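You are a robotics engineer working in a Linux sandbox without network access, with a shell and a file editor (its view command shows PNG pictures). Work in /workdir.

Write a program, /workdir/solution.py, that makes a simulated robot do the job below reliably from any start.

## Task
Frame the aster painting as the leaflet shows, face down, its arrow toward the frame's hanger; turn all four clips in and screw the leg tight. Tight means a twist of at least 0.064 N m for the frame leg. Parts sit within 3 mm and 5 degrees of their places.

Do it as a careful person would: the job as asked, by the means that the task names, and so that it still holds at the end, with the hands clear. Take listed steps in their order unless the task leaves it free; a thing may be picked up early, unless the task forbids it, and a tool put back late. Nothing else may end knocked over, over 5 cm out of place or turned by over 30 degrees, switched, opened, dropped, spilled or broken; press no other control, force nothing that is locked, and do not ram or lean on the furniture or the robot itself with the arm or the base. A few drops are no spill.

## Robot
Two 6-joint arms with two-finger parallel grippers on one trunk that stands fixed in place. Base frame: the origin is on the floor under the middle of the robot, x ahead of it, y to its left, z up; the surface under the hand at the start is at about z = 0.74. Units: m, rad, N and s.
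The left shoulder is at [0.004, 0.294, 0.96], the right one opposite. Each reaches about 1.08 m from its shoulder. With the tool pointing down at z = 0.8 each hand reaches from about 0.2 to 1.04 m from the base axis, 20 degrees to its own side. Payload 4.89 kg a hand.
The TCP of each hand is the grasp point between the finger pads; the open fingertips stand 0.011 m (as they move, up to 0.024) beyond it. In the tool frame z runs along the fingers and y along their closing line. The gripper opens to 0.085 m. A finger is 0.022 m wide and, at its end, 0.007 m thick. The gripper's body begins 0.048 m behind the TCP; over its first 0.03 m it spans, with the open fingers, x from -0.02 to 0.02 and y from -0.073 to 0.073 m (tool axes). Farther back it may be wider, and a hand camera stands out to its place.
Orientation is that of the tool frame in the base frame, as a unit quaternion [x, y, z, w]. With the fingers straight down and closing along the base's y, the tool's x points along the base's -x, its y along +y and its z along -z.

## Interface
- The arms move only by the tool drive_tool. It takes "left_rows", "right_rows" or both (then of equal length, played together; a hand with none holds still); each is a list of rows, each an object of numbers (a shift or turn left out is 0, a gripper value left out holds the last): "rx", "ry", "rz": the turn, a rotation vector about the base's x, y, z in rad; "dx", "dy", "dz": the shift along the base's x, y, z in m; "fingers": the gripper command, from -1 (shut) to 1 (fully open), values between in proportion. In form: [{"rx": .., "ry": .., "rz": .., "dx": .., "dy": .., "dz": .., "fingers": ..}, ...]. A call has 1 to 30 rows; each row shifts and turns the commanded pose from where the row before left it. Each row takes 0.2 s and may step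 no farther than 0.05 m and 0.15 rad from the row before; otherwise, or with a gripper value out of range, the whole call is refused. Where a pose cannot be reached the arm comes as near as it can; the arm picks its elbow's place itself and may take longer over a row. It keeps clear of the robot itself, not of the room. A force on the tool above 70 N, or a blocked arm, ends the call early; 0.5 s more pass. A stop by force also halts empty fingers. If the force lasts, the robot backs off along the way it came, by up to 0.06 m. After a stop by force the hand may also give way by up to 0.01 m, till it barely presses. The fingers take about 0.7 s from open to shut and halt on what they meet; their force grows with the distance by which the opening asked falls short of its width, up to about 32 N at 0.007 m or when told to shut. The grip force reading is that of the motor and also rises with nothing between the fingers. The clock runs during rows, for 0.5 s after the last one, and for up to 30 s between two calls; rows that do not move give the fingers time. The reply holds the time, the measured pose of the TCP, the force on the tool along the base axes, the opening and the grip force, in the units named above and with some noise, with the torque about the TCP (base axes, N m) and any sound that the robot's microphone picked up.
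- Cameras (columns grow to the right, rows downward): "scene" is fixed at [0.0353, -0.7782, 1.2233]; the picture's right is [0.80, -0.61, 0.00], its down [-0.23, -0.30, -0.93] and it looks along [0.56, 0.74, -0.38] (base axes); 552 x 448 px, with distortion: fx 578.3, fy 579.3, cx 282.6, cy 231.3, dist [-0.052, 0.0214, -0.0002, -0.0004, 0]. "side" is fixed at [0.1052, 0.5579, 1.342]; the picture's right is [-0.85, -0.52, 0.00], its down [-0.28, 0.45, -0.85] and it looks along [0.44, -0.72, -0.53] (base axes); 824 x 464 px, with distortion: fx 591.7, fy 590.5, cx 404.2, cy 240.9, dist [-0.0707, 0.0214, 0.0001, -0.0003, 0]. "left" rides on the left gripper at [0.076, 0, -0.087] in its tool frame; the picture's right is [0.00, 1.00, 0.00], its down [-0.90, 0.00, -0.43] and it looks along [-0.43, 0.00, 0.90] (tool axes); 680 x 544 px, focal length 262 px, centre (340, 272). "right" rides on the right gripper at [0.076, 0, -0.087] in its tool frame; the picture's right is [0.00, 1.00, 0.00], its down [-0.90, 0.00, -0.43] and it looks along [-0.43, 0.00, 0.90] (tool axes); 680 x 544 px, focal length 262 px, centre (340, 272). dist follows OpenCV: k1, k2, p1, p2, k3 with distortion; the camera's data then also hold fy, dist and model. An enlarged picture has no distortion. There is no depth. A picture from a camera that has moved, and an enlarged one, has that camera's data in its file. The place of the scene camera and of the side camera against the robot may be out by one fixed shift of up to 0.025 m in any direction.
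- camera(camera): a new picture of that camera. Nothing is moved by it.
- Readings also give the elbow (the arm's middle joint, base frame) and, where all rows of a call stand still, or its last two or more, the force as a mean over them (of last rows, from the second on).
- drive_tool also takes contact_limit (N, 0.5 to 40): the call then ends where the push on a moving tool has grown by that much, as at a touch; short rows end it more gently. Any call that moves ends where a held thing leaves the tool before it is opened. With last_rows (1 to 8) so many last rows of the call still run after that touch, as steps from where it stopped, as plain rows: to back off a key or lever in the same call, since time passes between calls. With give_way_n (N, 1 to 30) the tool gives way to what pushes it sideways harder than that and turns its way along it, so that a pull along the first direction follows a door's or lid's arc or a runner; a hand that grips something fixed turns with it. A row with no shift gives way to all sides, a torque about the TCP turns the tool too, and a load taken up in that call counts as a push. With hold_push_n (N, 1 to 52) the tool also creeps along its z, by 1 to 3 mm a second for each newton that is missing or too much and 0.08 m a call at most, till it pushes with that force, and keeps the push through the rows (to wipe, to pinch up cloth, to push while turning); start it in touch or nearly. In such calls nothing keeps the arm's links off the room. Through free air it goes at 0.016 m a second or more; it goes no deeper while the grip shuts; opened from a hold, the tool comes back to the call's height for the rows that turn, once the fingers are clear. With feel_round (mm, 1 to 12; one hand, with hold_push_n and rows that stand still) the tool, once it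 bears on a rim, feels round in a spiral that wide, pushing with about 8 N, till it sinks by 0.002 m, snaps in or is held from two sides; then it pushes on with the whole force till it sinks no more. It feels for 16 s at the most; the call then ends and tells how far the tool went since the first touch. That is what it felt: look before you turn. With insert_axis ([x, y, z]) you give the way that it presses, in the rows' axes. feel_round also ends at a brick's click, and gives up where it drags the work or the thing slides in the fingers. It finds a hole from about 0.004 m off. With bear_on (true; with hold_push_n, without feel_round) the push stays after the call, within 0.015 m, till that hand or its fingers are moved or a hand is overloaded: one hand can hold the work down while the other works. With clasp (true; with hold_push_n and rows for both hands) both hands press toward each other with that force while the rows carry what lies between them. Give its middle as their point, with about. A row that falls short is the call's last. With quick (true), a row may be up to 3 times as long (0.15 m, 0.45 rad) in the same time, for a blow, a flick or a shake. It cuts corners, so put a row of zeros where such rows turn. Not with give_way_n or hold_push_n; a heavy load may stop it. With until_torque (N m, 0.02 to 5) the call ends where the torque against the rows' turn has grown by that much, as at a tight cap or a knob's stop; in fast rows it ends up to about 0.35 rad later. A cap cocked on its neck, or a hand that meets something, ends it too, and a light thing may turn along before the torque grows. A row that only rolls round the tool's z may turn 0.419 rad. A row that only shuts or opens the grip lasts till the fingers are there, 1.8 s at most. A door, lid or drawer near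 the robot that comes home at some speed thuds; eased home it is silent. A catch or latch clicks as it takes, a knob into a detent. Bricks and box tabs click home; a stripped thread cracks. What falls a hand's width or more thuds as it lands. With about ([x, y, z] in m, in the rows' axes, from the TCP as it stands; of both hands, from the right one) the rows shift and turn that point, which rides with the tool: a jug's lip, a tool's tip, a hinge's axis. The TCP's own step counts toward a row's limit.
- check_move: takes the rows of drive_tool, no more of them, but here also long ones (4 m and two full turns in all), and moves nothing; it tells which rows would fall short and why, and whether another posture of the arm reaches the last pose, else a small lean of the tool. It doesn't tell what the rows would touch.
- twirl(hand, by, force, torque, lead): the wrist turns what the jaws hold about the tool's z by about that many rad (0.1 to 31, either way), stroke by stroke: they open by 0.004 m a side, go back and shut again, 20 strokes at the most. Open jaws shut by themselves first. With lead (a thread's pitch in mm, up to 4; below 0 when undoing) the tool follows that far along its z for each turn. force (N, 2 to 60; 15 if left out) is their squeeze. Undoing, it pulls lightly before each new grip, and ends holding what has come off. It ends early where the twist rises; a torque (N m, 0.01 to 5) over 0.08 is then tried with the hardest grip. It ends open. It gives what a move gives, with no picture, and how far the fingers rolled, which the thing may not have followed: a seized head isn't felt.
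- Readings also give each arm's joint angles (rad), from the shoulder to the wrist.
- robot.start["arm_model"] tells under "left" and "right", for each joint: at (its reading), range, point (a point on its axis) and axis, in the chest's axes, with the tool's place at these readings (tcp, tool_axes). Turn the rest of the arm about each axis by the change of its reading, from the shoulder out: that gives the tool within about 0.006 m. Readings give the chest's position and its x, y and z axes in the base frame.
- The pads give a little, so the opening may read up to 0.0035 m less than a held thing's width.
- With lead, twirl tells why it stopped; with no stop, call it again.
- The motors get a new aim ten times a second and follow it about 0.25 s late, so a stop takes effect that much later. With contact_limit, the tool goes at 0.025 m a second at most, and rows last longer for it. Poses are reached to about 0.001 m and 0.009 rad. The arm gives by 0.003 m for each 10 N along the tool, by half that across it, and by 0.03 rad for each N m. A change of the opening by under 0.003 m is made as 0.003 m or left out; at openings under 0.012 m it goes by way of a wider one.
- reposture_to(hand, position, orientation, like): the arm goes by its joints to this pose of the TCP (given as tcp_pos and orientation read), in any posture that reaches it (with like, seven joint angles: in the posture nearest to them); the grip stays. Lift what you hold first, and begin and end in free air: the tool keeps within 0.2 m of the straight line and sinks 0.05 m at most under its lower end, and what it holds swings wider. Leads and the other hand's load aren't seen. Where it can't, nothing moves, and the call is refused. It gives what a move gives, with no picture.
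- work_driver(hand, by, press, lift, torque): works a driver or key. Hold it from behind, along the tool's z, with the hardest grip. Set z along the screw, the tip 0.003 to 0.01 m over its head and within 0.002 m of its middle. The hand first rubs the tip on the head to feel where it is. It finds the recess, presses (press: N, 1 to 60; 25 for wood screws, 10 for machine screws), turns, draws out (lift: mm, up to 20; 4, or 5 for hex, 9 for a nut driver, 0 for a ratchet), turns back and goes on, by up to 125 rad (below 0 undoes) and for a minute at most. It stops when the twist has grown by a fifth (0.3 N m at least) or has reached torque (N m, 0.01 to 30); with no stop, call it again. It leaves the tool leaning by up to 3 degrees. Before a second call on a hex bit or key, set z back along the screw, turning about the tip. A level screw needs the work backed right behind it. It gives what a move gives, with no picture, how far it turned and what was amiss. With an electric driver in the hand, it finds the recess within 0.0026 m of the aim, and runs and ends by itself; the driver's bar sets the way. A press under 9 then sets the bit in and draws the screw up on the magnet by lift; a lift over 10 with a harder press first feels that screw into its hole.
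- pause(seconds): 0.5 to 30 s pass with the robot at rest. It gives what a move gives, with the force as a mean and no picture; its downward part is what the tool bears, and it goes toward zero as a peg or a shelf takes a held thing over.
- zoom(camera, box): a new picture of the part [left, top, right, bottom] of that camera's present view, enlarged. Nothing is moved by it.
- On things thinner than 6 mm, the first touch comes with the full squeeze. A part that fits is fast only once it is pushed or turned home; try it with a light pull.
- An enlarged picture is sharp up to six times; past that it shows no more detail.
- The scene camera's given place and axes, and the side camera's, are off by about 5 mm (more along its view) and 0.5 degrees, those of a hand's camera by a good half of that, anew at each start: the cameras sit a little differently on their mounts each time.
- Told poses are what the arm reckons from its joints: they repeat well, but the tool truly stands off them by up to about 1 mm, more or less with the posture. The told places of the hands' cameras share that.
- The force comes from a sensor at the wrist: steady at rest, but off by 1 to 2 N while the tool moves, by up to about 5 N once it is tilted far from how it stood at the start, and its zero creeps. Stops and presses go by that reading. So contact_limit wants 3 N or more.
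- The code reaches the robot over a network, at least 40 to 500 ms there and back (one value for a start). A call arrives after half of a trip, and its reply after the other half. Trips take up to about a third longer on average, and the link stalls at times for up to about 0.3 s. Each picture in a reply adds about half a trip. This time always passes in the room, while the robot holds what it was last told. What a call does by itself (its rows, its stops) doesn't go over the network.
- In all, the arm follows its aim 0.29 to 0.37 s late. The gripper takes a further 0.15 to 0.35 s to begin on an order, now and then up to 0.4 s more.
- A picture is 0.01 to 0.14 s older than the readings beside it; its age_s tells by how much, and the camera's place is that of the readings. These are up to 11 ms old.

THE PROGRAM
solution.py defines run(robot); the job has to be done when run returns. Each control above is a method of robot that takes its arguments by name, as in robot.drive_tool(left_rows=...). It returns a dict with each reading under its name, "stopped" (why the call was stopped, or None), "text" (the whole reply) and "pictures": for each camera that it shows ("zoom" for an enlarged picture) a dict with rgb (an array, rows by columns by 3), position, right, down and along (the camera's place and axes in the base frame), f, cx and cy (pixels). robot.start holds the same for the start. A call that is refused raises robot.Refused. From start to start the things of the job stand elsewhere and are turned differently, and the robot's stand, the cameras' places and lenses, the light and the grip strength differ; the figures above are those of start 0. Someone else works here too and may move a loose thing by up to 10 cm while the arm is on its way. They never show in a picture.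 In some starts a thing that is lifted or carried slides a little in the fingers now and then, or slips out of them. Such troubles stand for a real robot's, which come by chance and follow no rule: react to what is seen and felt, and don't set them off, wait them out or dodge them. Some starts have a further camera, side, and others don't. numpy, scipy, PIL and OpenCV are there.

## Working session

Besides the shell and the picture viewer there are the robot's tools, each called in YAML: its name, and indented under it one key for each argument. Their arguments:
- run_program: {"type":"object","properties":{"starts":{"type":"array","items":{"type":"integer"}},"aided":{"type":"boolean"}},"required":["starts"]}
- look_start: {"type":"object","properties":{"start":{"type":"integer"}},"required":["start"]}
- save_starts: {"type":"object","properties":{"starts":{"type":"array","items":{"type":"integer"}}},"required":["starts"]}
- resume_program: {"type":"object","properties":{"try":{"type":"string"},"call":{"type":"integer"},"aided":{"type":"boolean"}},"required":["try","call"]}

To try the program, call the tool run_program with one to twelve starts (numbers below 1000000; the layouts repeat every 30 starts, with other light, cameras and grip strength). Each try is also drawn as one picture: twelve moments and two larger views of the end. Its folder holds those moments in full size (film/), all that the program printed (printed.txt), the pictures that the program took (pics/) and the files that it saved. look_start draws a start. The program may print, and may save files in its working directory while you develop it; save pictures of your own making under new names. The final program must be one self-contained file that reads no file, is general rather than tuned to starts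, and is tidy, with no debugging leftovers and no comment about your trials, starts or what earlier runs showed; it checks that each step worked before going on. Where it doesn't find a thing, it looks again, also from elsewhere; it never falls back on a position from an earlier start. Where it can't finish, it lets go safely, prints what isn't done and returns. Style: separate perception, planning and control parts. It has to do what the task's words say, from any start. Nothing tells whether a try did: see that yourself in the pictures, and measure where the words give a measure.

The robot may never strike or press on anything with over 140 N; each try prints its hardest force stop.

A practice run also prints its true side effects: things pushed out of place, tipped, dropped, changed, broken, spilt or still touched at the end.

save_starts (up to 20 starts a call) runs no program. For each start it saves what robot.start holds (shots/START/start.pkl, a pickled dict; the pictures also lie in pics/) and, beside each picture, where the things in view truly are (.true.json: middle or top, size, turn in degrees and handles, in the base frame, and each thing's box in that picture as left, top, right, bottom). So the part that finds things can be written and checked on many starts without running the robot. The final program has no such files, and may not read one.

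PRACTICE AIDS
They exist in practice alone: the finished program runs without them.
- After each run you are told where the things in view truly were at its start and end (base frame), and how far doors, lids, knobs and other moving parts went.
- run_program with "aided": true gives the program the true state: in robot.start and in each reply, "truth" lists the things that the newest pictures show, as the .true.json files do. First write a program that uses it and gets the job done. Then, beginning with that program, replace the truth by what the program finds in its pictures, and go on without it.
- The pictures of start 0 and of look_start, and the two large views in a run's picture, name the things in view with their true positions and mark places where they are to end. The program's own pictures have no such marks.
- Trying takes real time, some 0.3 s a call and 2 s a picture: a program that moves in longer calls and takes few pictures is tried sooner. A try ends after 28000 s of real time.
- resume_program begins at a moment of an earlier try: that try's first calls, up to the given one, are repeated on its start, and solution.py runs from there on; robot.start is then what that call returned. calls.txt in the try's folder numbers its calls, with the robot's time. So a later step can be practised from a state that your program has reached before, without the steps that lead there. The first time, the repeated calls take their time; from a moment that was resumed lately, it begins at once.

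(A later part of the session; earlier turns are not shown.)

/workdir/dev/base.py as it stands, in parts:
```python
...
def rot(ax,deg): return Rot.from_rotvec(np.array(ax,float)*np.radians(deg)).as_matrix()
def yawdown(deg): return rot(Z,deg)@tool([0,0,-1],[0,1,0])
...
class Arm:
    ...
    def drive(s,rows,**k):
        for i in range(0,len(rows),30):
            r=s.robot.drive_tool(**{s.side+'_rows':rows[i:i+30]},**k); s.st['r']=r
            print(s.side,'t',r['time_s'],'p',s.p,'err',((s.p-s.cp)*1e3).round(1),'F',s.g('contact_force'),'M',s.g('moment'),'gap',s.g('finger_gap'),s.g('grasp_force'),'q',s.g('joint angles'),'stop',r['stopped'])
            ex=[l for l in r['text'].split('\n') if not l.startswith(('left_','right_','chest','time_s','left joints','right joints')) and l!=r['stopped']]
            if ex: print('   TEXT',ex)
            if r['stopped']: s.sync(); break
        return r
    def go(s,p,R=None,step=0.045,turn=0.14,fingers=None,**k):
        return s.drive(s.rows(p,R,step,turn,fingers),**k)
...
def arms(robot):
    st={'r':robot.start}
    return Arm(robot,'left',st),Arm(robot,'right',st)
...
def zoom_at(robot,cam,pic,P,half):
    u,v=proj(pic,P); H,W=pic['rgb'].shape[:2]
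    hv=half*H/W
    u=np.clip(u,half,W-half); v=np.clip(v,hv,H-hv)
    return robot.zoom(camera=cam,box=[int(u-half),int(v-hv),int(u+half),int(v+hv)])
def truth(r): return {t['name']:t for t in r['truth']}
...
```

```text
truly, at the end (base frame, m): acrylic pane middle [0.499, 0.122, 0.755], turned -90.0 degrees; window mount middle [0.498, 0.122, 0.757], turned -90.0 degrees; aster painting middle [0.498, 0.122, 0.759], turned -90.0 degrees; frame backboard middle [0.498, 0.122, 0.764], turned -90.0 degrees; frame leg middle [0.36, 0.045, 0.788], turned -90.0 degrees; near turn clip middle [0.441, 0.074, 0.767], turned to 0.0 degrees (shut 0.0, open 90.0); right turn clip middle [0.496, 0.039, 0.767], turned to 0.0 degrees (shut 0.0, open 90.0); picture frame drawing board middle [0.47, 0.115, 0.75], turned -90.0 degrees; picture frame middle [0.499, 0.122, 0.757], turned -90.0 degrees; left turn clip middle [0.501, 0.205, 0.767], turned to 0.0 degrees (shut 0.0, open 90.0); far turn clip middle [0.557, 0.153, 0.767], turned to 0.0 degrees (shut 0.0, open 90.0); picture frame leaflet middle [0.78, 0.174, 0.873], turned -83.0 degrees
truly, parts that move: right turn clip turns from 0 (shut) to 90 (open) degrees: 0 at the start, 0 to 0 on the way, 0 at the end; near turn clip turns from 0 (shut) to 90 (open) degrees: 0 at the start, 0 to 0 on the way, 0 at the end; far turn clip turns from 0 (shut) to 90 (open) degrees: 0 at the start, 0 to 0 on the way, 0 at the end; left turn clip turns from 0 (shut) to 90 (open) degrees: 0 at the start, 0 to 0 on the way, 0 at the end
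 gap 0.002 17.7 frame [0.501, 0.119, 0.757] -90.0
   lift1 95.2 [-0.4  0.3 62.4] -90.0 90 h 102 gap 0.002 17.7 frame [0.501, 0.119, 0.757] -90.0
   lift2 96.4 [-0.2  0.1 62.3] -90.0 90 h 102 gap 0.002 18.0 frame [0.501, 0.119, 0.757] -90.0
   over 99.1 [-0.1  0.2 62.5] -75.0 90 h 103 gap 0.002 18.0 frame [0.501, 0.119, 0.757] -90.0
   down 101.3 [ 0.1 -0.  62.5] -75.0 90 h 103 gap 0.002 17.9 frame [0.501, 0.119, 0.757] -90.0
   centred 106.9 [-0.3 -0.1 62.4] -90.0 90 h 102 gap 0.002 18.1 frame [0.501, 0.121, 0.757] -90.0
   leaned 109.9 [-1.  -0.1 61.8] -90.0 60 h 90 gap 0.002 18.1 frame [0.501, 0.121, 0.757] -90.0
   END [0.501, 0.122, 0.759] -90.0 0 [0.501, 0.121, 0.757] -90.0
===== frame backboard
   above 130.6 [-1.   4.9 92.9] -90.0 92 h 102 gap 0.0248 0.1 frame [0.501, 0.121, 0.757] -90.0
   shut 133.8 [-1.   3.6 62.5] -90.0 90 h 102 gap 0.0027 19.0 frame [0.501, 0.121, 0.757] -90.0
   lift1 135.4 [-1.   2.7 62.3] -90.0 90 h 102 gap 0.0027 18.7 frame [0.501, 0.121, 0.757] -90.0
   lift2 136.6 [-1.1  2.4 62.3] -90.0 90 h 102 gap 0.0027 19.4 frame [0.501, 0.121, 0.757] -90.0
   over 139.3 [-0.8  2.6 62.5] -75.0 90 h 102 gap 0.0027 19.5 frame [0.501, 0.121, 0.757] -90.0
   down 141.5 [-0.6  2.2 62.7] -75.0 90 h 102 gap 0.0027 19.1 frame [0.501, 0.121, 0.757] -90.0
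   centred 147.1 [-1.2  2.8 62. ] -90.0 90 h 103 gap 0.0027 19.0 frame [0.501, 0.121, 0.757] -90.0
   leaned 150.1 [-0.4  1.9 62.3] -90.0 61 h 94 gap 0.0027 19.1 frame [0.501, 0.122, 0.757] -90.0
left t 158.2 p [0.5522 0.1228 0.7953] err [-8.3 -0.2 -0.5] stopped in row 5 (left hand): the held thing left the tool; the commanded pose is now the measured one
   END [0.498, 0.122, 0.764] -90.0 0 [0.499, 0.122, 0.757] -90.0
   above 166.3 [ -1.2  -1.8 132.1] -90.0 0 h 67 gap 0.0399 0.0 frame [0.499, 0.122, 0.757] -90.0
   shut 170.1 [-1.3 -0.5 31.4] -90.0 1 h 67 gap 0.0148 24.5 frame [0.499, 0.122, 0.757] -90.0
   lift 172.3 [-1.5 -0.6 32.5] -90.0 0 h 67 gap 0.0148 24.0 frame [0.499, 0.122, 0.757] -90.0
   over 174.3 [-1.5  0.4 31.9] -90.0 0 h 67 gap 0.0148 23.7 frame [0.499, 0.122, 0.757] -90.0
   back 176.3 [-1.3  0.3 31.8] -90.0 0 h 67 gap 0.0148 23.2 frame [0.499, 0.122, 0.757] -90.0
right t 179.4 p [0.3587 0.0462 0.8242] err [-1.3  1.2  3.6] stopped in row 5 (right hand): the force on the tool changed by as much as was asked; the commanded pose now lies on the row's line, as far along as the tool got
   down 179.4 [-1.2 -0.3 32.2] -90.0 0 h 67 gap 0.0148 24.1 frame [0.499, 0.122, 0.757] -90.0

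start 12: the program ran to its end; ended at 164 s after 98 calls; force stops 0; side effects: none; picture: runs/011_start12/film.png
truly, at the start (base frame, m): acrylic pane middle [0.295, -0.175, 0.799], turned -90.0 degrees; window mount middle [0.43, 0.305, 0.799], turned -90.0 degrees; aster painting middle [0.43, -0.175, 0.799], turned -90.0 degrees; frame backboard middle [0.291, 0.305, 0.799], turned -90.0 degrees; frame leg middle [0.26, -0.005, 0.788], turned -90.0 degrees; picture frame leaflet middle [0.68, 0.116, 0.873], turned -101.0 degrees; left turn clip middle [0.402, 0.148, 0.767], turned to 0.0 degrees (shut 0.0, open 90.0); far turn clip middle [0.458, 0.097, 0.767], turned to 0.0 degrees (shut 0.0, open 90.0); right turn clip middle [0.398, -0.018, 0.767], turned to 0.0 degrees (shut 0.0, open 90.0); near turn clip middle [0.342, 0.017, 0.767], turned to 0.0 degrees (shut 0.0, open 90.0); picture frame middle [0.4, 0.065, 0.757], turned -90.0 degrees; picture frame drawing board middle [0.37, 0.065, 0.75], turned -90.0 degrees
truly, at the end (base frame, m): acrylic pane middle [0.399, 0.073, 0.755], turned -90.0 degrees; window mount middle [0.399, 0.073, 0.757], turned -90.0 degrees; aster painting middle [0.399, 0.073, 0.759], turned -90.0 degrees; frame backboard middle [0.398, 0.073, 0.764], turned -90.0 degrees; frame leg middle [0.26, -0.005, 0.788], turned -90.0 degrees; near turn clip middle [0.34, 0.024, 0.767], turned to 0.0 degrees (shut 0.0, open 90.0); right turn clip middle [0.396, -0.01, 0.767], turned to 0.0 degrees (shut 0.0, open 90.0); picture frame drawing board middle [0.37, 0.065, 0.75], turned -90.0 degrees; picture frame middle [0.398, 0.073, 0.757], turned -90.0 degrees; left turn clip middle [0.401, 0.156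, 0.767], turned to 0.0 degrees (shut 0.0, open 90.0); far turn clip middle [0.456, 0.104, 0.767], turned to 0.0 degrees (shut 0.0, open 90.0); picture frame leaflet middle [0.68, 0.116, 0.873], turned -101.0 degrees
truly, parts that move: left turn clip turns from 0 (shut) to 90 (open) degrees: 0 at the start, 0 to 0 on the way, 0 at the end; far turn clip turns from 0 (shut) to 90 (open) degrees: 0 at the start, 0 to 0 on the way, 0 at the end; right turn clip turns from 0 (shut) to 90 (open) degrees: 0 at the start, 0 to 0 on the way, 0 at the end; near turn clip turns from 0 (shut) to 90 (open) degrees: 0 at the start, 0 to 0 on the way, 0 at the end
 83.7 [-1.6  0.2 62.6] -90.0 90 h 102 gap 0.002 16.7 frame [0.4, 0.069, 0.757] -90.0
   lift1 85.1 [-1.6  0.3 62.7] -90.0 90 h 102 gap 0.002 16.8 frame [0.4, 0.069, 0.757] -90.0
   lift2 86.2 [-1.4  0.5 63.1] -90.0 90 h 102 gap 0.002 17.0 frame [0.4, 0.069, 0.757] -90.0
   over 88.5 [-1.5  0.3 62.8] -75.0 90 h 103 gap 0.002 16.4 frame [0.4, 0.069, 0.757] -90.0
   down 90.5 [-1.5  0.7 63.1] -75.0 90 h 103 gap 0.002 17.3 frame [0.4, 0.069, 0.757] -90.0
   centred 95.6 [-2.1  0.7 62.7] -90.0 90 h 103 gap 0.002 17.1 frame [0.4, 0.071, 0.757] -90.0
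   leaned 98.4 [-1.3 -0.  62.4] -90.0 60 h 90 gap 0.002 17.1 frame [0.4, 0.071, 0.757] -90.0
   END [0.401, 0.072, 0.759] -90.0 0 [0.4, 0.071, 0.757] -90.0
===== frame backboard
   above 116.9 [-0.8  3.7 92.9] -90.0 92 h 102 gap 0.0249 0.1 frame [0.4, 0.071, 0.757] -90.0
   shut 119.7 [-1.1  2.8 62.7] -90.0 90 h 102 gap 0.0029 18.1 frame [0.4, 0.071, 0.757] -90.0
   lift1 121.1 [-1.1  3.5 63. ] -90.0 90 h 102 gap 0.0029 18.5 frame [0.4, 0.071, 0.757] -90.0
   lift2 122.1 [-1.2  3.2 62.6] -90.0 90 h 102 gap 0.0029 18.4 frame [0.4, 0.071, 0.757] -90.0
   over 124.5 [-1.5  2.6 62.5] -75.0 90 h 103 gap 0.0029 18.1 frame [0.4, 0.071, 0.757] -90.0
   down 126.5 [-1.   3.5 62.4] -75.0 90 h 103 gap 0.0029 18.2 frame [0.4, 0.071, 0.757] -90.0
   centred 131.5 [-1.4  3.8 62.5] -90.0 89 h 102 gap 0.0029 18.2 frame [0.4, 0.073, 0.757] -90.0
   leaned 134.3 [-1.1  3.1 63.6] -90.0 60 h 93 gap 0.0029 17.9 frame [0.4, 0.073, 0.757] -90.0
left t 141.9 p [0.4529 0.0718 0.7959] err [-6.6 -1.2  0.1] stopped in row 5 (left hand): the held thing left the tool; the commanded pose is now the measured one
   END [0.398, 0.073, 0.764] -90.0 0 [0.398, 0.073, 0.757] -90.0
   above 149.1 [ -0.9  -2.  132.6] -90.0 0 h 67 gap 0.04 0.1 frame [0.398, 0.073, 0.757] -90.0
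   shut 152.3 [-0.2 -0.2 32. ] -90.0 2 h 68 gap 0.0152 22.6 frame [0.398, 0.073, 0.757] -90.0
   lift 154.3 [-0.5 -0.4 32.2] -90.0 1 h 67 gap 0.0147 22.6 frame [0.398, 0.073, 0.757] -90.0
   over 156.1 [-0.8 -0.4 32.3] -90.0 1 h 67 gap 0.0147 23.2 frame [0.398, 0.073, 0.757] -90.0
   back 157.9 [-0.6 -0.1 31.8] -90.0 1 h 68 gap 0.0147 23.5 frame [0.398, 0.073, 0.757] -90.0
right t 160.8 p [ 0.2605 -0.0019  0.8255] err [0.5 3.1 4.9] stopped in row 5 (right hand): the force on the tool changed by as much as was asked; the commanded pose now lies on the row's line, as far along as the tool got
   down 160.8 [-0.6 -0.1 32.5] -90.0 1 h 67 gap 0.0147 22.9 frame [0.398, 0.073, 0.757] -90.0

start 13: the program ran to its end; ended at 189 s after 98 calls; force stops 0; side effects: none; picture: runs/011_start13/film.png
truly, at the start (base frame, m): acrylic pane middle [0.345, -0.225, 0.799], turned -90.0 degrees; window mount middle [0.48, 0.255, 0.799], turned -90.0 degrees; aster painting middle [0.48, -0.225, 0.799], turned -90.0 degrees; frame backboard middle [0.341, 0.255, 0.799], turned -90.0 degrees; frame leg middle [0.31, -0.055, 0.788], turned -90.0 degrees; picture frame leaflet middle [0.699, 0.122, 0.873], turned -91.0 degrees; right turn clip middle [0.448, -0.068, 0.767], turned to 0.0 degrees (shut 0.0, open 90.0); left turn clip middle [0.452, 0.098, 0.767], turned to 0.0 degrees (shut 0.0, open 90.0); far turn clip middle [0.508, 0.047, 0.767], turned to 0.0 degrees (shut 0.0, open 90.0); near turn clip middle [0.392, -0.033, 0.767], turned to 0.0 degrees (shut 0.0, open 90.0); picture frame middle [0.45, 0.015, 0.757], turned -90.0 degrees
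truly, at the end (base frame, m): acrylic pane middle [0.401, -0.225, 0.755], turned -90.0 degrees; window mount middle [0.449, 0.019, 0.755], turned -90.0 degrees; aster painting middle [0.449, 0.019, 0.757], turned -90.0 degrees; frame backboard middle [0.448, 0.019, 0.762], turned -90.0 degrees; frame leg middle [0.31, -0.055, 0.788], turned -90.0 degrees; near turn clip middle [0.39, -0.03, 0.767], turned to 0.0 degrees (shut 0.0, open 90.0); right turn clip middle [0.446, -0.064, 0.767], turned to 0.0 degrees (shut 0.0, open 90.0); picture frame drawing board middle [0.42, 0.015, 0.75], turned -90.0 degrees; picture frame middle [0.448, 0.019, 0.757], turned -90.0 degrees; left turn clip middle [0.451, 0.102, 0.767], turned to 0.0 degrees (shut 0.0, open 90.0); far turn clip middle [0.506, 0.05, 0.767], turned to 0.0 degrees (shut 0.0, open 90.0); picture frame leaflet middle [0.699, 0.122, 0.873], turned -91.0 degrees
truly, parts that move: right turn clip turns from 0 (shut) to 90 (open) degrees: 0 at the start, 0 to 0 on the way, 0 at the end; left turn clip turns from 0 (shut) to 90 (open) degrees: 0 at the start, 0 to 0 on the way, 0 at the end; far turn clip turns from 0 (shut) to 90 (open) degrees: 0 at the start, 0 to 0 on the way, 0 at the end; near turn clip turns from 0 (shut) to 90 (open) degrees: 0 at the start, 0 to 0 on the way, 0 at the end
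16, 0.757] -90.0
===== aster painting
   above 93.2 [-1.8  0.4 92.7] -90.0 90 h 102 gap 0.0248 0.0 frame [0.45, 0.016, 0.757] -90.0
   shut 96.4 [-1.4  0.3 62.8] -90.0 90 h 102 gap 0.002 14.6 frame [0.45, 0.016, 0.757] -90.0
   lift1 98.0 [-1.2 -0.4 62.4] -90.0 90 h 102 gap 0.002 15.1 frame [0.45, 0.016, 0.757] -90.0
   lift2 99.2 [-1.3 -0.2 62.9] -90.0 90 h 102 gap 0.002 14.5 frame [0.45, 0.016, 0.757] -90.0
   over 102.1 [-0.7 -0.5 62.2] -75.0 90 h 103 gap 0.002 14.6 frame [0.45, 0.016, 0.757] -90.0
   down 104.4 [-1.2  0.2 63.2] -75.0 90 h 102 gap 0.002 15.3 frame [0.45, 0.016, 0.757] -90.0
   centred 109.8 [-0.9  0.  63.3] -90.0 90 h 103 gap 0.002 14.6 frame [0.45, 0.018, 0.757] -90.0
   leaned 112.8 [-1.9 -1.  62.6] -90.0 60 h 90 gap 0.002 14.8 frame [0.45, 0.018, 0.757] -90.0
   END [0.451, 0.018, 0.757] -90.0 0 [0.45, 0.018, 0.757] -90.0
===== frame backboard
   above 133.3 [ 0.7  4.8 93.4] -90.0 92 h 102 gap 0.0248 0.1 frame [0.45, 0.018, 0.757] -90.0
   shut 136.6 [ 0.7  2.7 63.4] -90.0 90 h 102 gap 0.0027 16.4 frame [0.45, 0.018, 0.757] -90.0
   lift1 138.2 [ 0.5  2.4 63.3] -90.0 90 h 102 gap 0.0027 15.9 frame [0.45, 0.018, 0.757] -90.0
   lift2 139.3 [ 0.9  2.7 63.2] -90.0 90 h 102 gap 0.0027 16.0 frame [0.45, 0.018, 0.757] -90.0
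   over 143.0 [ 1.1  2.8 63.8] -75.0 90 h 102 gap 0.0027 16.3 frame [0.45, 0.018, 0.757] -90.0
   down 146.0 [ 0.7  2.8 63.3] -75.0 90 h 102 gap 0.0027 16.5 frame [0.45, 0.018, 0.757] -90.0
   centred 151.4 [ 1.2  3.1 63.3] -90.0 90 h 103 gap 0.0027 15.8 frame [0.45, 0.018, 0.757] -90.0
   leaned 154.4 [ 1.1  2.4 63.4] -90.0 60 h 94 gap 0.0027 16.0 frame [0.45, 0.019, 0.757] -90.0
   END [0.448, 0.019, 0.762] -90.0 0 [0.448, 0.019, 0.757] -90.0
   above 172.1 [ -0.6  -1.8 132.2] -90.0 0 h 67 gap 0.04 0.0 frame [0.448, 0.019, 0.757] -90.0
   shut 175.9 [-0.7 -0.7 31.5] -90.0 1 h 67 gap 0.0152 21.1 frame [0.448, 0.019, 0.757] -90.0
   lift 178.1 [-0.3  0.  31.5] -90.0 1 h 67 gap 0.0147 21.0 frame [0.448, 0.019, 0.757] -90.0
   over 180.1 [-0.5  0.4 32.2] -90.0 0 h 67 gap 0.0147 21.1 frame [0.448, 0.019, 0.757] -90.0
   back 182.2 [-0.5 -0.1 31.5] -90.0 0 h 68 gap 0.0147 20.8 frame [0.448, 0.019, 0.757] -90.0
right t 185.4 p [ 0.3091 -0.0531  0.8247] err [-0.9  1.9  4.1] stopped in row 5 (right hand): the force on the tool changed by as much as was asked; the commanded pose now lies on the row's line, as far along as the tool got
   down 185.4 [-0.8  0.2 31.7] -90.0 1 h 67 gap 0.0147 20.7 frame [0.448, 0.019, 0.757] -90.0
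```

```bash
cd /workdir; f(){ sed -e 's/ frame \[.*//' runs/011_start$1/printed.txt | cut -c1-150 | sed -n "$2"; echo; }; f 4 1,9p; f 8 11,19p; f 13 1,9p; f 3 21,28p; for s in 2 3 4 5 6 7 8 9 10 11 12 13; do echo $s $(grep -e lift2 -e over -e leaned runs/011_start$s/printed.txt | head -6 | sed -e 's/.*\(\[.*\]\) .* h \([0-9]*\) gap.*/\1\2/' | tr -s ' '); done
```

```text
===== acrylic pane
   above 8.3 [ 0.  -0.1 93.2] -90.0 90 h 102 gap 0.0254 0.0
   shut 11.0 [ 0.1 -0.4 63.1] -90.0 90 h 102 gap 0.002 23.2
right t 12.7 p [ 0.2951 -0.225   0.8818] err [0.1 0.  0.1] stopped in row 3 (right hand): the held thing left the tool; the commanded pose is now the 
   lift1 12.7 [ 0.   0.1 82.8] -90.0 90 h 102 gap 0.0 21.5
   lift2 13.6 [  0.    0.4 122.8] -90.0 90 h 102 gap 0.0 21.7
   over 16.7 [-204.2 -162.8  104.5] -90.0 90 h 102 gap 0.0 21.3
   down 19.7 [-204.3 -162.8   69.6] -90.0 90 h 102 gap 0.0 20.8
   centred 24.3 [-242.3 -105.2   68.7] -90.0 90 h 102 gap 0.0 21.5

   END [0.5, 0.016, 0.755] -90.0 0 [0.5, 0.016, 0.757] -90.0
===== window mount
   above 43.6 [ 0.5  0.8 93.1] -90.0 90 h 102 gap 0.0256 0.1
   shut 46.3 [ 0.6  0.6 62.1] -90.0 90 h 102 gap 0.002 14.2
left t 47.9 p [0.5301 0.2558 0.8812] err [ 0.1  0.8 -0.5] stopped in row 3 (left hand): the held thing left the tool; the commanded pose is now the me
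   lift1 47.9 [ 0.7  0.4 82.2] -90.0 90 h 102 gap 0.0 16.5
   lift2 48.8 [  0.6   0.4 122.5] -90.0 90 h 102 gap 0.0 16.0
   over 50.8 [-223.6  -90.2  106.2] -90.0 90 h 102 gap 0.0 16.2
   down 52.9 [-223.4  -90.4   72.6] -90.0 90 h 102 gap 0.0 16.3

===== acrylic pane
   above 10.9 [ 0.4  0.8 93.3] -90.0 90 h 102 gap 0.0255 0.1
   shut 14.1 [ 0.2 -0.5 62.3] -90.0 90 h 102 gap 0.002 15.2
   lift1 15.7 [ 0.5 -0.5 62.7] -90.0 90 h 102 gap 0.002 15.7
right t 17.1 p [ 0.3443 -0.2247  0.9224] err [-0.7  0.3  0.7] stopped in row 1 (right hand): the held thing left the tool; the commanded pose is now t
   lift2 17.1 [ -0.4  56.2 167.6] -90.0 173 h 15 gap 0.0 16.7
   over 20.7 [-218.8 -110.5  149.1] -90.0 173 h 15 gap 0.0 16.8
   down 23.9 [-218.9 -110.4  113.8] -90.0 173 h 15 gap 0.0 16.4
   centred 29.3 [-242.8  -49.8  113.3] -90.0 173 h 15 gap 0.0 16.9

===== aster painting
   above 75.6 [-1.4  0.7 92.8] -90.0 90 h 102 gap 0.0248 0.0
   shut 78.3 [-1.3 -0.  62.4] -90.0 90 h 102 gap 0.002 26.4
   lift1 79.7 [-1.4  0.3 61.9] -90.0 90 h 102 gap 0.002 25.1
   lift2 80.6 [-1.2  0.6 62.7] -90.0 90 h 102 gap 0.002 25.2
   over 82.6 [-0.9  0.1 67.3] -75.0 90 h 103 gap 0.002 25.3
right t 84.7 p [0.4011 0.0194 0.877 ] err [0.1 1.4 4.3] stopped in row 4 (right hand): the force on the tool changed by as much as was asked; the comm
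   down 84.7 [-1.4 -0.4 68. ] -75.0 90 h 102 gap 0.002 25.8

2 [ 0.2 0.2 62.6]102 [-0.1 -0.4 62.4]103 [ 0.6 -0.5 62.9]90 [ 0.5 0.4 62.9]102 [ 1.1 0.4 62.4]102 [ 0.6 0.7 62.5]89
3 [ 0.3 0. 62.4]102 [-0.9 -0.3 62.3]102 [-0.4 -0.9 62.7]89 [ 0.8 -0.6 62.1]102 [ 0.9 0.5 62.1]102 [ 0.6 0.3 62.6]89
4 [ 0. 0.4 122.8]102 [-204.2 -162.8 104.5]102 [-241.7 -113.9 -1.6]102 [ 1. -0.3 62.4]102 [ 0.6 -0.4 62.5]102 [-0. 0.2 65.6]90
5 [ 0.3 0.3 62.2]102 [ 0.6 0.3 62.7]103 [ 0.8 0.3 62.9]90 [ 0.9 -0.3 63.4]102 [ 1.7 -0.2 62.8]103 [ 1.4 -0.2 63.7]90
6 [ 0.1 -0.4 62.9]102 [-0.4 -0.7 63.6]102 [-0. -1.1 62.7]90 [ 0.4 -0.3 62. ]103 [ 0.5 -0.4 62.1]103 [ 1.1 -0.1 62.9]90
7 [-0.1 -0.9 62.4]102 [-0.3 -0.7 62.6]102 [-0.3 -0.3 62.9]90 [ 0.3 0.1 62.6]102 [-0.1 -0. 62.8]102 [-0.2 0.6 62.8]89
8 [-0.1 -0.1 63.5]102 [-0.7 0.2 65.7]102 [ -1. -18.7 60.9]101 [ 0.6 0.4 122.5]102 [-223.6 -90.2 106.2]102 [-237.4 -1.4 67.9]102
9 [ 0.7 0.1 62.8]102 [ 0.7 -0.1 62.8]103 [-0. 0. 62.]90 [ 1.2 0. 62.3]102 [ 0.5 -0.3 62.6]103 [ 0.8 0.6 62.8]90
10 [ 1.2 0.3 63.4]102 [ 1. 0.1 62.3]103 [ 1.9 0.4 63.1]90 [-0.1 -0.4 63.1]102 [-0.8 -0.3 68. ]102 [-0.6 23. 61.2]102
11 [ 0.4 -0.6 62.1]102 [ 0.1 -0.5 62.4]102 [ 0.7 -0.7 62.2]90 [-0.3 -0.1 62.4]102 [ 0.2 -0.7 62.1]103 [ 0. 0.2 62.8]90
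12 [-0.7 0.2 63.7]102 [-0.4 0. 63.5]102 [-0.9 0.1 63.4]90 [-0.4 -0.4 63.2]102 [-0. 0.1 62.7]103 [ 0.4 -0.1 63. ]90
13 [ -0.4 56.2 167.6]15 [-218.8 -110.5 149.1]15 [-242.2 -86.7 64. ]15 [ 0.6 0. 62.3]102 [ 0.6 0.3 65.4]102 [ 0.7 0.3 65.4]90
```

```bash
cd /workdir
cat > dev/e8.py <<'E'
def run(robot):
    global print
    print=lambda *a,**k:None
    L,R=arms(robot); T={}
    pics=[]
    def keep(tag,r,k): T.update(truth(r)); p=r['pictures'][k]; p['tag']=tag; pics.append(p); return p
    for k in robot.start['pictures']: keep('start_'+k,robot.start,k)
    for A,s in ((L,1),(R,-1)):
        A.go([0.42,s*0.25,1.08],yawdown(0)); keep('over_'+A.side,robot.camera(camera=A.side),A.side)
    F=np.array(T['picture frame']['centre']); F[2]=0.764
    for A,s in ((L,1),(R,-1)):
        def shot(tag,P=None,half=None):
            A.drive([{}])
            p=keep(tag+'_'+A.side,robot.camera(camera=A.side),A.side); p['tcp']=A.p; p['R']=A.R
            if P is not None:
                p=keep(tag+'z_'+A.side,zoom_at(robot,A.side,p,P,half),'zoom'); p['tcp']=A.p; p['R']=A.R
        for i,(yaw,h,tilt) in enumerate(((-90,0.26,0),(-90,0.13,0),(0,0.13,20),(90,0.13,0),(90,0.26,0))):
            Rt=rot(Z,yaw)@rot(Y,tilt)@yawdown(0)
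            cam=F+[0,0,h+0.087]+rot(Z,yaw)@[-0.03,0,0]
            A.go(cam-Rt@[0.076,0,-0.087],Rt)
            shot('cal%d'%i,F,int(262*0.125/(h+0.087)))
        for i,(x,yaw) in enumerate(((-0.11,0),(0.04,0),(0.05,180))):
            A.go([F[0]+x,F[1]+s*0.24,0.97],yawdown(yaw*s*0.99)); shot('side%d'%i)
        for i,x in enumerate((0.03,-0.105)):
            A.go([F[0]+x,F[1]+s*0.24,0.93],yawdown(90*s)); shot('pre%d'%i,[F[0]+x,F[1]+s*0.24,0.76],57)
        if A is R:
            A.go([F[0]-0.14,F[1]-0.07,0.90],yawdown(0)); shot('leg',[F[0]-0.14,F[1]-0.07,0.79],70)
        A.go([0.42,F[1]+s*0.33,1.05],yawdown(0))
    pickle.dump((pics,T),open('data.pkl','wb'))
E
cat dev/base.py dev/e8.py > solution.py
```

```text
(no output)
```

run_program:
  starts: [0,16,18,20,22,23,41,58]
  aided: true

```text
start 0: the program ran to its end; ended at 96 s after 84 calls; force stops 0; side effects: none; picture: runs/012_start0/film.png
truly, at the start (base frame, m): acrylic pane middle [0.395, -0.325, 0.799], turned -90.0 degrees; window mount middle [0.53, 0.155, 0.799], turned -90.0 degrees; aster painting middle [0.53, -0.325, 0.799], turned -90.0 degrees; frame backboard middle [0.391, 0.155, 0.799], turned -90.0 degrees; frame leg middle [0.36, -0.155, 0.788], turned -90.0 degrees; left turn clip middle [0.502, -0.002, 0.767], turned to 0.0 degrees (shut 0.0, open 90.0); far turn clip middle [0.558, -0.053, 0.767], turned to 0.0 degrees (shut 0.0, open 90.0); picture frame leaflet middle [0.768, -0.059, 0.873], turned -99.0 degrees; picture frame middle [0.5, -0.085, 0.757], turned -90.0 degrees; picture frame drawing board middle [0.47, -0.085, 0.75], turned -90.0 degrees; near turn clip middle [0.442, -0.133, 0.767], turned to 0.0 degrees (shut 0.0, open 90.0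); right turn clip middle [0.498, -0.168, 0.767], turned to 0.0 degrees (shut 0.0, open 90.0)
truly, at the end (base frame, m): acrylic pane middle [0.395, -0.325, 0.799], turned -90.0 degrees; window mount middle [0.53, 0.155, 0.799], turned -90.0 degrees; aster painting middle [0.53, -0.325, 0.799], turned -90.0 degrees; frame backboard middle [0.391, 0.155, 0.799], turned -90.0 degrees; frame leg middle [0.36, -0.155, 0.788], turned -90.0 degrees; right turn clip middle [0.498, -0.168, 0.767], turned to 0.0 degrees (shut 0.0, open 90.0); left turn clip middle [0.502, -0.002, 0.767], turned to 0.0 degrees (shut 0.0, open 90.0); near turn clip middle [0.442, -0.133, 0.767], turned to 0.0 degrees (shut 0.0, open 90.0); far turn clip middle [0.558, -0.053, 0.767], turned to 0.0 degrees (shut 0.0, open 90.0); picture frame middle [0.5, -0.085, 0.757], turned -90.0 degrees
truly, parts that move: left turn clip turns from 0 (shut) to 90 (open) degrees: 0 at the start, 0 to 0 on the way, 0 at the end; far turn clip turns from 0 (shut) to 90 (open) degrees: 0 at the start, 0 to 0 on the way, 0 at the end; near turn clip turns from 0 (shut) to 90 (open) degrees: 0 at the start, 0 to 0 on the way, 0 at the end; right turn clip turns from 0 (shut) to 90 (open) degrees: 0 at the start, 0 to 0 on the way, 0 at the end

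start 16: the program ran to its end; ended at 94 s after 84 calls; force stops 0; side effects: none; picture: runs/012_start16/film.png
truly, at the start (base frame, m): acrylic pane middle [0.295, -0.175, 0.799], turned -90.0 degrees; window mount middle [0.43, 0.305, 0.799], turned -90.0 degrees; aster painting middle [0.43, -0.175, 0.799], turned -90.0 degrees; frame backboard middle [0.291, 0.305, 0.799], turned -90.0 degrees; frame leg middle [0.26, -0.005, 0.788], turned -90.0 degrees; picture frame leaflet middle [0.693, 0.04, 0.873], turned -92.0 degrees; left turn clip middle [0.402, 0.148, 0.767], turned to 0.0 degrees (shut 0.0, open 90.0); right turn clip middle [0.398, -0.018, 0.767], turned to 0.0 degrees (shut 0.0, open 90.0); far turn clip middle [0.458, 0.097, 0.767], turned to 0.0 degrees (shut 0.0, open 90.0); near turn clip middle [0.342, 0.017, 0.767], turned to 0.0 degrees (shut 0.0, open 90.0); picture frame middle [0.4, 0.065, 0.757], turned -90.0 degrees; picture frame drawing board middle [0.37, 0.065, 0.75], turned -90.0 degrees
truly, at the end (base frame, m): acrylic pane middle [0.295, -0.175, 0.799], turned -90.0 degrees; window mount middle [0.43, 0.305, 0.799], turned -90.0 degrees; aster painting middle [0.43, -0.175, 0.799], turned -90.0 degrees; frame backboard middle [0.291, 0.305, 0.799], turned -90.0 degrees; frame leg middle [0.26, -0.005, 0.788], turned -90.0 degrees; left turn clip middle [0.402, 0.148, 0.767], turned to 0.0 degrees (shut 0.0, open 90.0); right turn clip middle [0.398, -0.018, 0.767], turned to 0.0 degrees (shut 0.0, open 90.0); near turn clip middle [0.342, 0.017, 0.767], turned to 0.0 degrees (shut 0.0, open 90.0); far turn clip middle [0.458, 0.097, 0.767], turned to 0.0 degrees (shut 0.0, open 90.0); picture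 frame middle [0.4, 0.065, 0.757], turned -90.0 degrees
truly, parts that move: left turn clip turns from 0 (shut) to 90 (open) degrees: 0 at the start, 0 to 0 on the way, 0 at the end; right turn clip turns from 0 (shut) to 90 (open) degrees: 0 at the start, 0 to 0 on the way, 0 at the end; far turn clip turns from 0 (shut) to 90 (open) degrees: 0 at the start, 0 to 0 on the way, 0 at the end; near turn clip turns from 0 (shut) to 90 (open) degrees: 0 at the start, 0 to 0 on the way, 0 at the end

start 18: the program ran to its end; ended at 114 s after 84 calls; force stops 0; side effects: none; picture: runs/012_start18/film.png
truly, at the start (base frame, m): acrylic pane middle [0.295, -0.275, 0.799], turned -90.0 degrees; window mount middle [0.43, 0.205, 0.799], turned -90.0 degrees; aster painting middle [0.43, -0.275, 0.799], turned -90.0 degrees; frame backboard middle [0.291, 0.205, 0.799], turned -90.0 degrees; frame leg middle [0.26, -0.105, 0.788], turned -90.0 degrees; light switch rocker middle [0.985, 0.3, 1.143], turned to 7.0 degrees (shut -7.0, open 7.0); picture frame leaflet middle [0.681, -0.089, 0.873], turned -85.0 degrees; far turn clip middle [0.458, -0.003, 0.767], turned to 0.0 degrees (shut 0.0, open 90.0); left turn clip middle [0.402, 0.048, 0.767], turned to 0.0 degrees (shut 0.0, open 90.0)
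truly, at the end (base frame, m): acrylic pane middle [0.295, -0.275, 0.799], turned -90.0 degrees; window mount middle [0.43, 0.205, 0.799], turned -90.0 degrees; aster painting middle [0.43, -0.275, 0.799], turned -90.0 degrees; frame backboard middle [0.291, 0.205, 0.799], turned -90.0 degrees; frame leg middle [0.26, -0.105, 0.788], turned -90.0 degrees; left turn clip middle [0.402, 0.048, 0.767], turned to 0.0 degrees (shut 0.0, open 90.0); right turn clip middle [0.398, -0.118, 0.767], turned to 0.0 degrees (shut 0.0, open 90.0); near turn clip middle [0.342, -0.083, 0.767], turned to 0.0 degrees (shut 0.0, open 90.0); far turn clip middle [0.458, -0.003, 0.767], turned to 0.0 degrees (shut 0.0, open 90.0); picture frame leaflet middle [0.681, -0.089, 0.873], turned -85.0 degrees; picture frame middle [0.4, -0.035, 0.757], turned -90.0 degrees
truly, parts that move: light switch rocker turns from -7 (shut) to 7 (open) degrees: 7 at the start, 7 to 7 on the way, 7 at the end; far turn clip turns from 0 (shut) to 90 (open) degrees: 0 at the start, 0 to 0 on the way, 0 at the end; left turn clip turns from 0 (shut) to 90 (open) degrees: 0 at the start, 0 to 0 on the way, 0 at the end; right turn clip turns from 0 (shut) to 90 (open) degrees: 0 at the start, 0 to 0 on the way, 0 at the end; near turn clip turns from 0 (shut) to 90 (open) degrees: 0 at the start, 0 to 0 on the way, 0 at the end

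start 20: the program ran to its end; ended at 105 s after 84 calls; force stops 0; side effects: none; picture: runs/012_start20/film.png
truly, at the start (base frame, m): acrylic pane middle [0.295, -0.225, 0.799], turned -90.0 degrees; window mount middle [0.43, 0.255, 0.799], turned -90.0 degrees; aster painting middle [0.43, -0.225, 0.799], turned -90.0 degrees; frame backboard middle [0.291, 0.255, 0.799], turned -90.0 degrees; frame leg middle [0.26, -0.055, 0.788], turned -90.0 degrees; picture frame leaflet middle [0.662, 0.089, 0.873], turned -91.0 degrees; right turn clip middle [0.398, -0.068, 0.767], turned to 0.0 degrees (shut 0.0, open 90.0); far turn clip middle [0.458, 0.047, 0.767], turned to 0.0 degrees (shut 0.0, open 90.0); near turn clip middle [0.342, -0.033, 0.767], turned to 0.0 degrees (shut 0.0, open 90.0); picture frame middle [0.4, 0.015, 0.757], turned -90.0 degrees; picture frame drawing board middle [0.37, 0.015, 0.75], turned -90.0 degrees; left turn clip middle [0.402, 0.098, 0.767], turned to 0.0 degrees (shut 0.0, open 90.0)
truly, at the end (base frame, m): acrylic pane middle [0.295, -0.225, 0.799], turned -90.0 degrees; window mount middle [0.43, 0.255, 0.799], turned -90.0 degrees; aster painting middle [0.43, -0.225, 0.799], turned -90.0 degrees; frame backboard middle [0.291, 0.255, 0.799], turned -90.0 degrees; frame leg middle [0.26, -0.055, 0.788], turned -90.0 degrees; left turn clip middle [0.402, 0.098, 0.767], turned to 0.0 degrees (shut 0.0, open 90.0); right turn clip middle [0.398, -0.068, 0.767], turned to 0.0 degrees (shut 0.0, open 90.0); near turn clip middle [0.342, -0.033, 0.767], turned to 0.0 degrees (shut 0.0, open 90.0); far turn clip middle [0.458, 0.047, 0.767], turned to 0.0 degrees (shut 0.0, open 90.0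); picture frame leaflet middle [0.662, 0.089, 0.873], turned -91.0 degrees; picture frame middle [0.4, 0.015, 0.757], turned -90.0 degrees
truly, parts that move: right turn clip turns from 0 (shut) to 90 (open) degrees: 0 at the start, 0 to 0 on the way, 0 at the end; far turn clip turns from 0 (shut) to 90 (open) degrees: 0 at the start, 0 to 0 on the way, 0 at the end; near turn clip turns from 0 (shut) to 90 (open) degrees: 0 at the start, 0 to 0 on the way, 0 at the end; left turn clip turns from 0 (shut) to 90 (open) degrees: 0 at the start, 0 to 0 on the way, 0 at the end

start 22: the program ran to its end; ended at 100 s after 84 calls; force stops 0; side effects: none; picture: runs/012_start22/film.png
truly, at the start (base frame, m): acrylic pane middle [0.295, -0.225, 0.799], turned -90.0 degrees; window mount middle [0.43, 0.255, 0.799], turned -90.0 degrees; aster painting middle [0.43, -0.225, 0.799], turned -90.0 degrees; frame backboard middle [0.291, 0.255, 0.799], turned -90.0 degrees; frame leg middle [0.26, -0.055, 0.788], turned -90.0 degrees; picture frame leaflet middle [0.668, -0.063, 0.873], turned -92.0 degrees; far turn clip middle [0.458, 0.047, 0.767], turned to 0.0 degrees (shut 0.0, open 90.0); light switch rocker middle [0.986, 0.35, 1.143], turned to 7.0 degrees (shut -7.0, open 7.0); left turn clip middle [0.402, 0.098, 0.767], turned to 0.0 degrees (shut 0.0, open 90.0); picture frame middle [0.4, 0.015, 0.757], turned -90.0 degrees
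truly, at the end (base frame, m): acrylic pane middle [0.295, -0.225, 0.799], turned -90.0 degrees; window mount middle [0.43, 0.255, 0.799], turned -90.0 degrees; aster painting middle [0.43, -0.225, 0.799], turned -90.0 degrees; frame backboard middle [0.291, 0.255, 0.799], turned -90.0 degrees; frame leg middle [0.26, -0.055, 0.788], turned -90.0 degrees; left turn clip middle [0.402, 0.098, 0.767], turned to 0.0 degrees (shut 0.0, open 90.0); right turn clip middle [0.398, -0.068, 0.767], turned to 0.0 degrees (shut 0.0, open 90.0); near turn clip middle [0.342, -0.033, 0.767], turned to 0.0 degrees (shut 0.0, open 90.0); far turn clip middle [0.458, 0.047, 0.767], turned to 0.0 degrees (shut 0.0, open 90.0); picture frame leaflet middle [0.668, -0.063, 0.873], turned -92.0 degrees; picture frame middle [0.4, 0.015, 0.757], turned -90.0 degrees
truly, parts that move: far turn clip turns from 0 (shut) to 90 (open) degrees: 0 at the start, 0 to 0 on the way, 0 at the end; light switch rocker turns from -7 (shut) to 7 (open) degrees: 7 at the start, 7 to 7 on the way, 7 at the end; left turn clip turns from 0 (shut) to 90 (open) degrees: 0 at the start, 0 to 0 on the way, 0 at the end; near turn clip turns from 0 (shut) to 90 (open) degrees: 0 at the start, 0 to 0 on the way, 0 at the end; right turn clip turns from 0 (shut) to 90 (open) degrees: 0 at the start, 0 to 0 on the way, 0 at the end

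start 23: the program ran to its end; ended at 125 s after 84 calls; force stops 0; side effects: none; picture: runs/012_start23/film.png
truly, at the start (base frame, m): acrylic pane middle [0.345, -0.225, 0.799], turned -90.0 degrees; window mount middle [0.48, 0.255, 0.799], turned -90.0 degrees; aster painting middle [0.48, -0.225, 0.799], turned -90.0 degrees; frame backboard middle [0.341, 0.255, 0.799], turned -90.0 degrees; frame leg middle [0.31, -0.055, 0.788], turned -90.0 degrees; picture frame leaflet middle [0.727, 0.073, 0.873], turned -94.0 degrees; left turn clip middle [0.452, 0.098, 0.767], turned to 0.0 degrees (shut 0.0, open 90.0); far turn clip middle [0.508, 0.047, 0.767], turned to 0.0 degrees (shut 0.0, open 90.0); picture frame middle [0.45, 0.015, 0.757], turned -90.0 degrees; picture frame drawing board middle [0.42, 0.015, 0.75], turned -90.0 degrees; near turn clip middle [0.392, -0.033, 0.767], turned to 0.0 degrees (shut 0.0, open 90.0); right turn clip middle [0.448, -0.068, 0.767], turned to 0.0 degrees (shut 0.0, open 90.0)
truly, at the end (base frame, m): acrylic pane middle [0.345, -0.225, 0.799], turned -90.0 degrees; window mount middle [0.48, 0.255, 0.799], turned -90.0 degrees; aster painting middle [0.48, -0.225, 0.799], turned -90.0 degrees; frame backboard middle [0.341, 0.255, 0.799], turned -90.0 degrees; frame leg middle [0.31, -0.055, 0.788], turned -90.0 degrees; left turn clip middle [0.452, 0.098, 0.767], turned to 0.0 degrees (shut 0.0, open 90.0); right turn clip middle [0.448, -0.068, 0.767], turned to 0.0 degrees (shut 0.0, open 90.0); near turn clip middle [0.392, -0.033, 0.767], turned to 0.0 degrees (shut 0.0, open 90.0); far turn clip middle [0.508, 0.047, 0.767], turned to 0.0 degrees (shut 0.0, open 90.0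); picture frame middle [0.45, 0.015, 0.757], turned -90.0 degrees
truly, parts that move: left turn clip turns from 0 (shut) to 90 (open) degrees: 0 at the start, 0 to 0 on the way, 0 at the end; far turn clip turns from 0 (shut) to 90 (open) degrees: 0 at the start, 0 to 0 on the way, 0 at the end; near turn clip turns from 0 (shut) to 90 (open) degrees: 0 at the start, 0 to 0 on the way, 0 at the end; right turn clip turns from 0 (shut) to 90 (open) degrees: 0 at the start, 0 to 0 on the way, 0 at the end

start 41: the program ran to its end; ended at 104 s after 84 calls; force stops 0; side effects: none; picture: runs/012_start41/film.png
truly, at the start (base frame, m): acrylic pane middle [0.395, -0.125, 0.799], turned -90.0 degrees; window mount middle [0.53, 0.355, 0.799], turned -90.0 degrees; aster painting middle [0.53, -0.125, 0.799], turned -90.0 degrees; frame backboard middle [0.391, 0.355, 0.799], turned -90.0 degrees; frame leg middle [0.36, 0.045, 0.788], turned -90.0 degrees; left turn clip middle [0.502, 0.198, 0.767], turned to 0.0 degrees (shut 0.0, open 90.0); far turn clip middle [0.558, 0.147, 0.767], turned to 0.0 degrees (shut 0.0, open 90.0); picture frame middle [0.5, 0.115, 0.757], turned -90.0 degrees; picture frame leaflet middle [0.78, 0.174, 0.873], turned -83.0 degrees; picture frame drawing board middle [0.47, 0.115, 0.75], turned -90.0 degrees; near turn clip middle [0.442, 0.067, 0.767], turned to 0.0 degrees (shut 0.0, open 90.0); right turn clip middle [0.498, 0.032, 0.767], turned to 0.0 degrees (shut 0.0, open 90.0)
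truly, at the end (base frame, m): acrylic pane middle [0.395, -0.125, 0.799], turned -90.0 degrees; window mount middle [0.53, 0.355, 0.799], turned -90.0 degrees; aster painting middle [0.53, -0.125, 0.799], turned -90.0 degrees; frame backboard middle [0.391, 0.355, 0.799], turned -90.0 degrees; frame leg middle [0.36, 0.045, 0.788], turned -90.0 degrees; left turn clip middle [0.502, 0.198, 0.767], turned to 0.0 degrees (shut 0.0, open 90.0); right turn clip middle [0.498, 0.032, 0.767], turned to 0.0 degrees (shut 0.0, open 90.0); near turn clip middle [0.442, 0.067, 0.767], turned to 0.0 degrees (shut 0.0, open 90.0); far turn clip middle [0.558, 0.147, 0.767], turned to 0.0 degrees (shut 0.0, open 90.0); picture frame middle [0.5, 0.115, 0.757], turned -90.0 degrees
truly, parts that move: left turn clip turns from 0 (shut) to 90 (open) degrees: 0 at the start, 0 to 0 on the way, 0 at the end; far turn clip turns from 0 (shut) to 90 (open) degrees: 0 at the start, 0 to 0 on the way, 0 at the end; near turn clip turns from 0 (shut) to 90 (open) degrees: 0 at the start, 0 to 0 on the way, 0 at the end; right turn clip turns from 0 (shut) to 90 (open) degrees: 0 at the start, 0 to 0 on the way, 0 at the end

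start 58: the program ran to its end; ended at 103 s after 84 calls; force stops 0; side effects: none; picture: runs/012_start58/film.png
truly, at the start (base frame, m): acrylic pane middle [0.345, -0.325, 0.799], turned -90.0 degrees; window mount middle [0.48, 0.155, 0.799], turned -90.0 degrees; aster painting middle [0.48, -0.325, 0.799], turned -90.0 degrees; frame backboard middle [0.341, 0.155, 0.799], turned -90.0 degrees; frame leg middle [0.31, -0.155, 0.788], turned -90.0 degrees; picture frame leaflet middle [0.692, -0.125, 0.873], turned -90.0 degrees; far turn clip middle [0.508, -0.053, 0.767], turned to 0.0 degrees (shut 0.0, open 90.0); left turn clip middle [0.452, -0.002, 0.767], turned to 0.0 degrees (shut 0.0, open 90.0); picture frame middle [0.45, -0.085, 0.757], turned -90.0 degrees; picture frame drawing board middle [0.42, -0.085, 0.75], turned -90.0 degrees; right turn clip middle [0.448, -0.168, 0.767], turned to 0.0 degrees (shut 0.0, open 90.0); near turn clip middle [0.392, -0.133, 0.767], turned to 0.0 degrees (shut 0.0, open 90.0)
truly, at the end (base frame, m): acrylic pane middle [0.345, -0.325, 0.799], turned -90.0 degrees; window mount middle [0.48, 0.155, 0.799], turned -90.0 degrees; aster painting middle [0.48, -0.325, 0.799], turned -90.0 degrees; frame backboard middle [0.341, 0.155, 0.799], turned -90.0 degrees; frame leg middle [0.31, -0.155, 0.788], turned -90.0 degrees; right turn clip middle [0.448, -0.168, 0.767], turned to 0.0 degrees (shut 0.0, open 90.0); left turn clip middle [0.452, -0.002, 0.767], turned to 0.0 degrees (shut 0.0, open 90.0); near turn clip middle [0.392, -0.133, 0.767], turned to 0.0 degrees (shut 0.0, open 90.0); far turn clip middle [0.508, -0.053, 0.767], turned to 0.0 degrees (shut 0.0, open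 90.0); picture frame middle [0.45, -0.085, 0.757], turned -90.0 degrees
truly, parts that move: far turn clip turns from 0 (shut) to 90 (open) degrees: 0 at the start, 0 to 0 on the way, 0 at the end; left turn clip turns from 0 (shut) to 90 (open) degrees: 0 at the start, 0 to 0 on the way, 0 at the end; right turn clip turns from 0 (shut) to 90 (open) degrees: 0 at the start, 0 to 0 on the way, 0 at the end; near turn clip turns from 0 (shut) to 90 (open) degrees: 0 at the start, 0 to 0 on the way, 0 at the end
```

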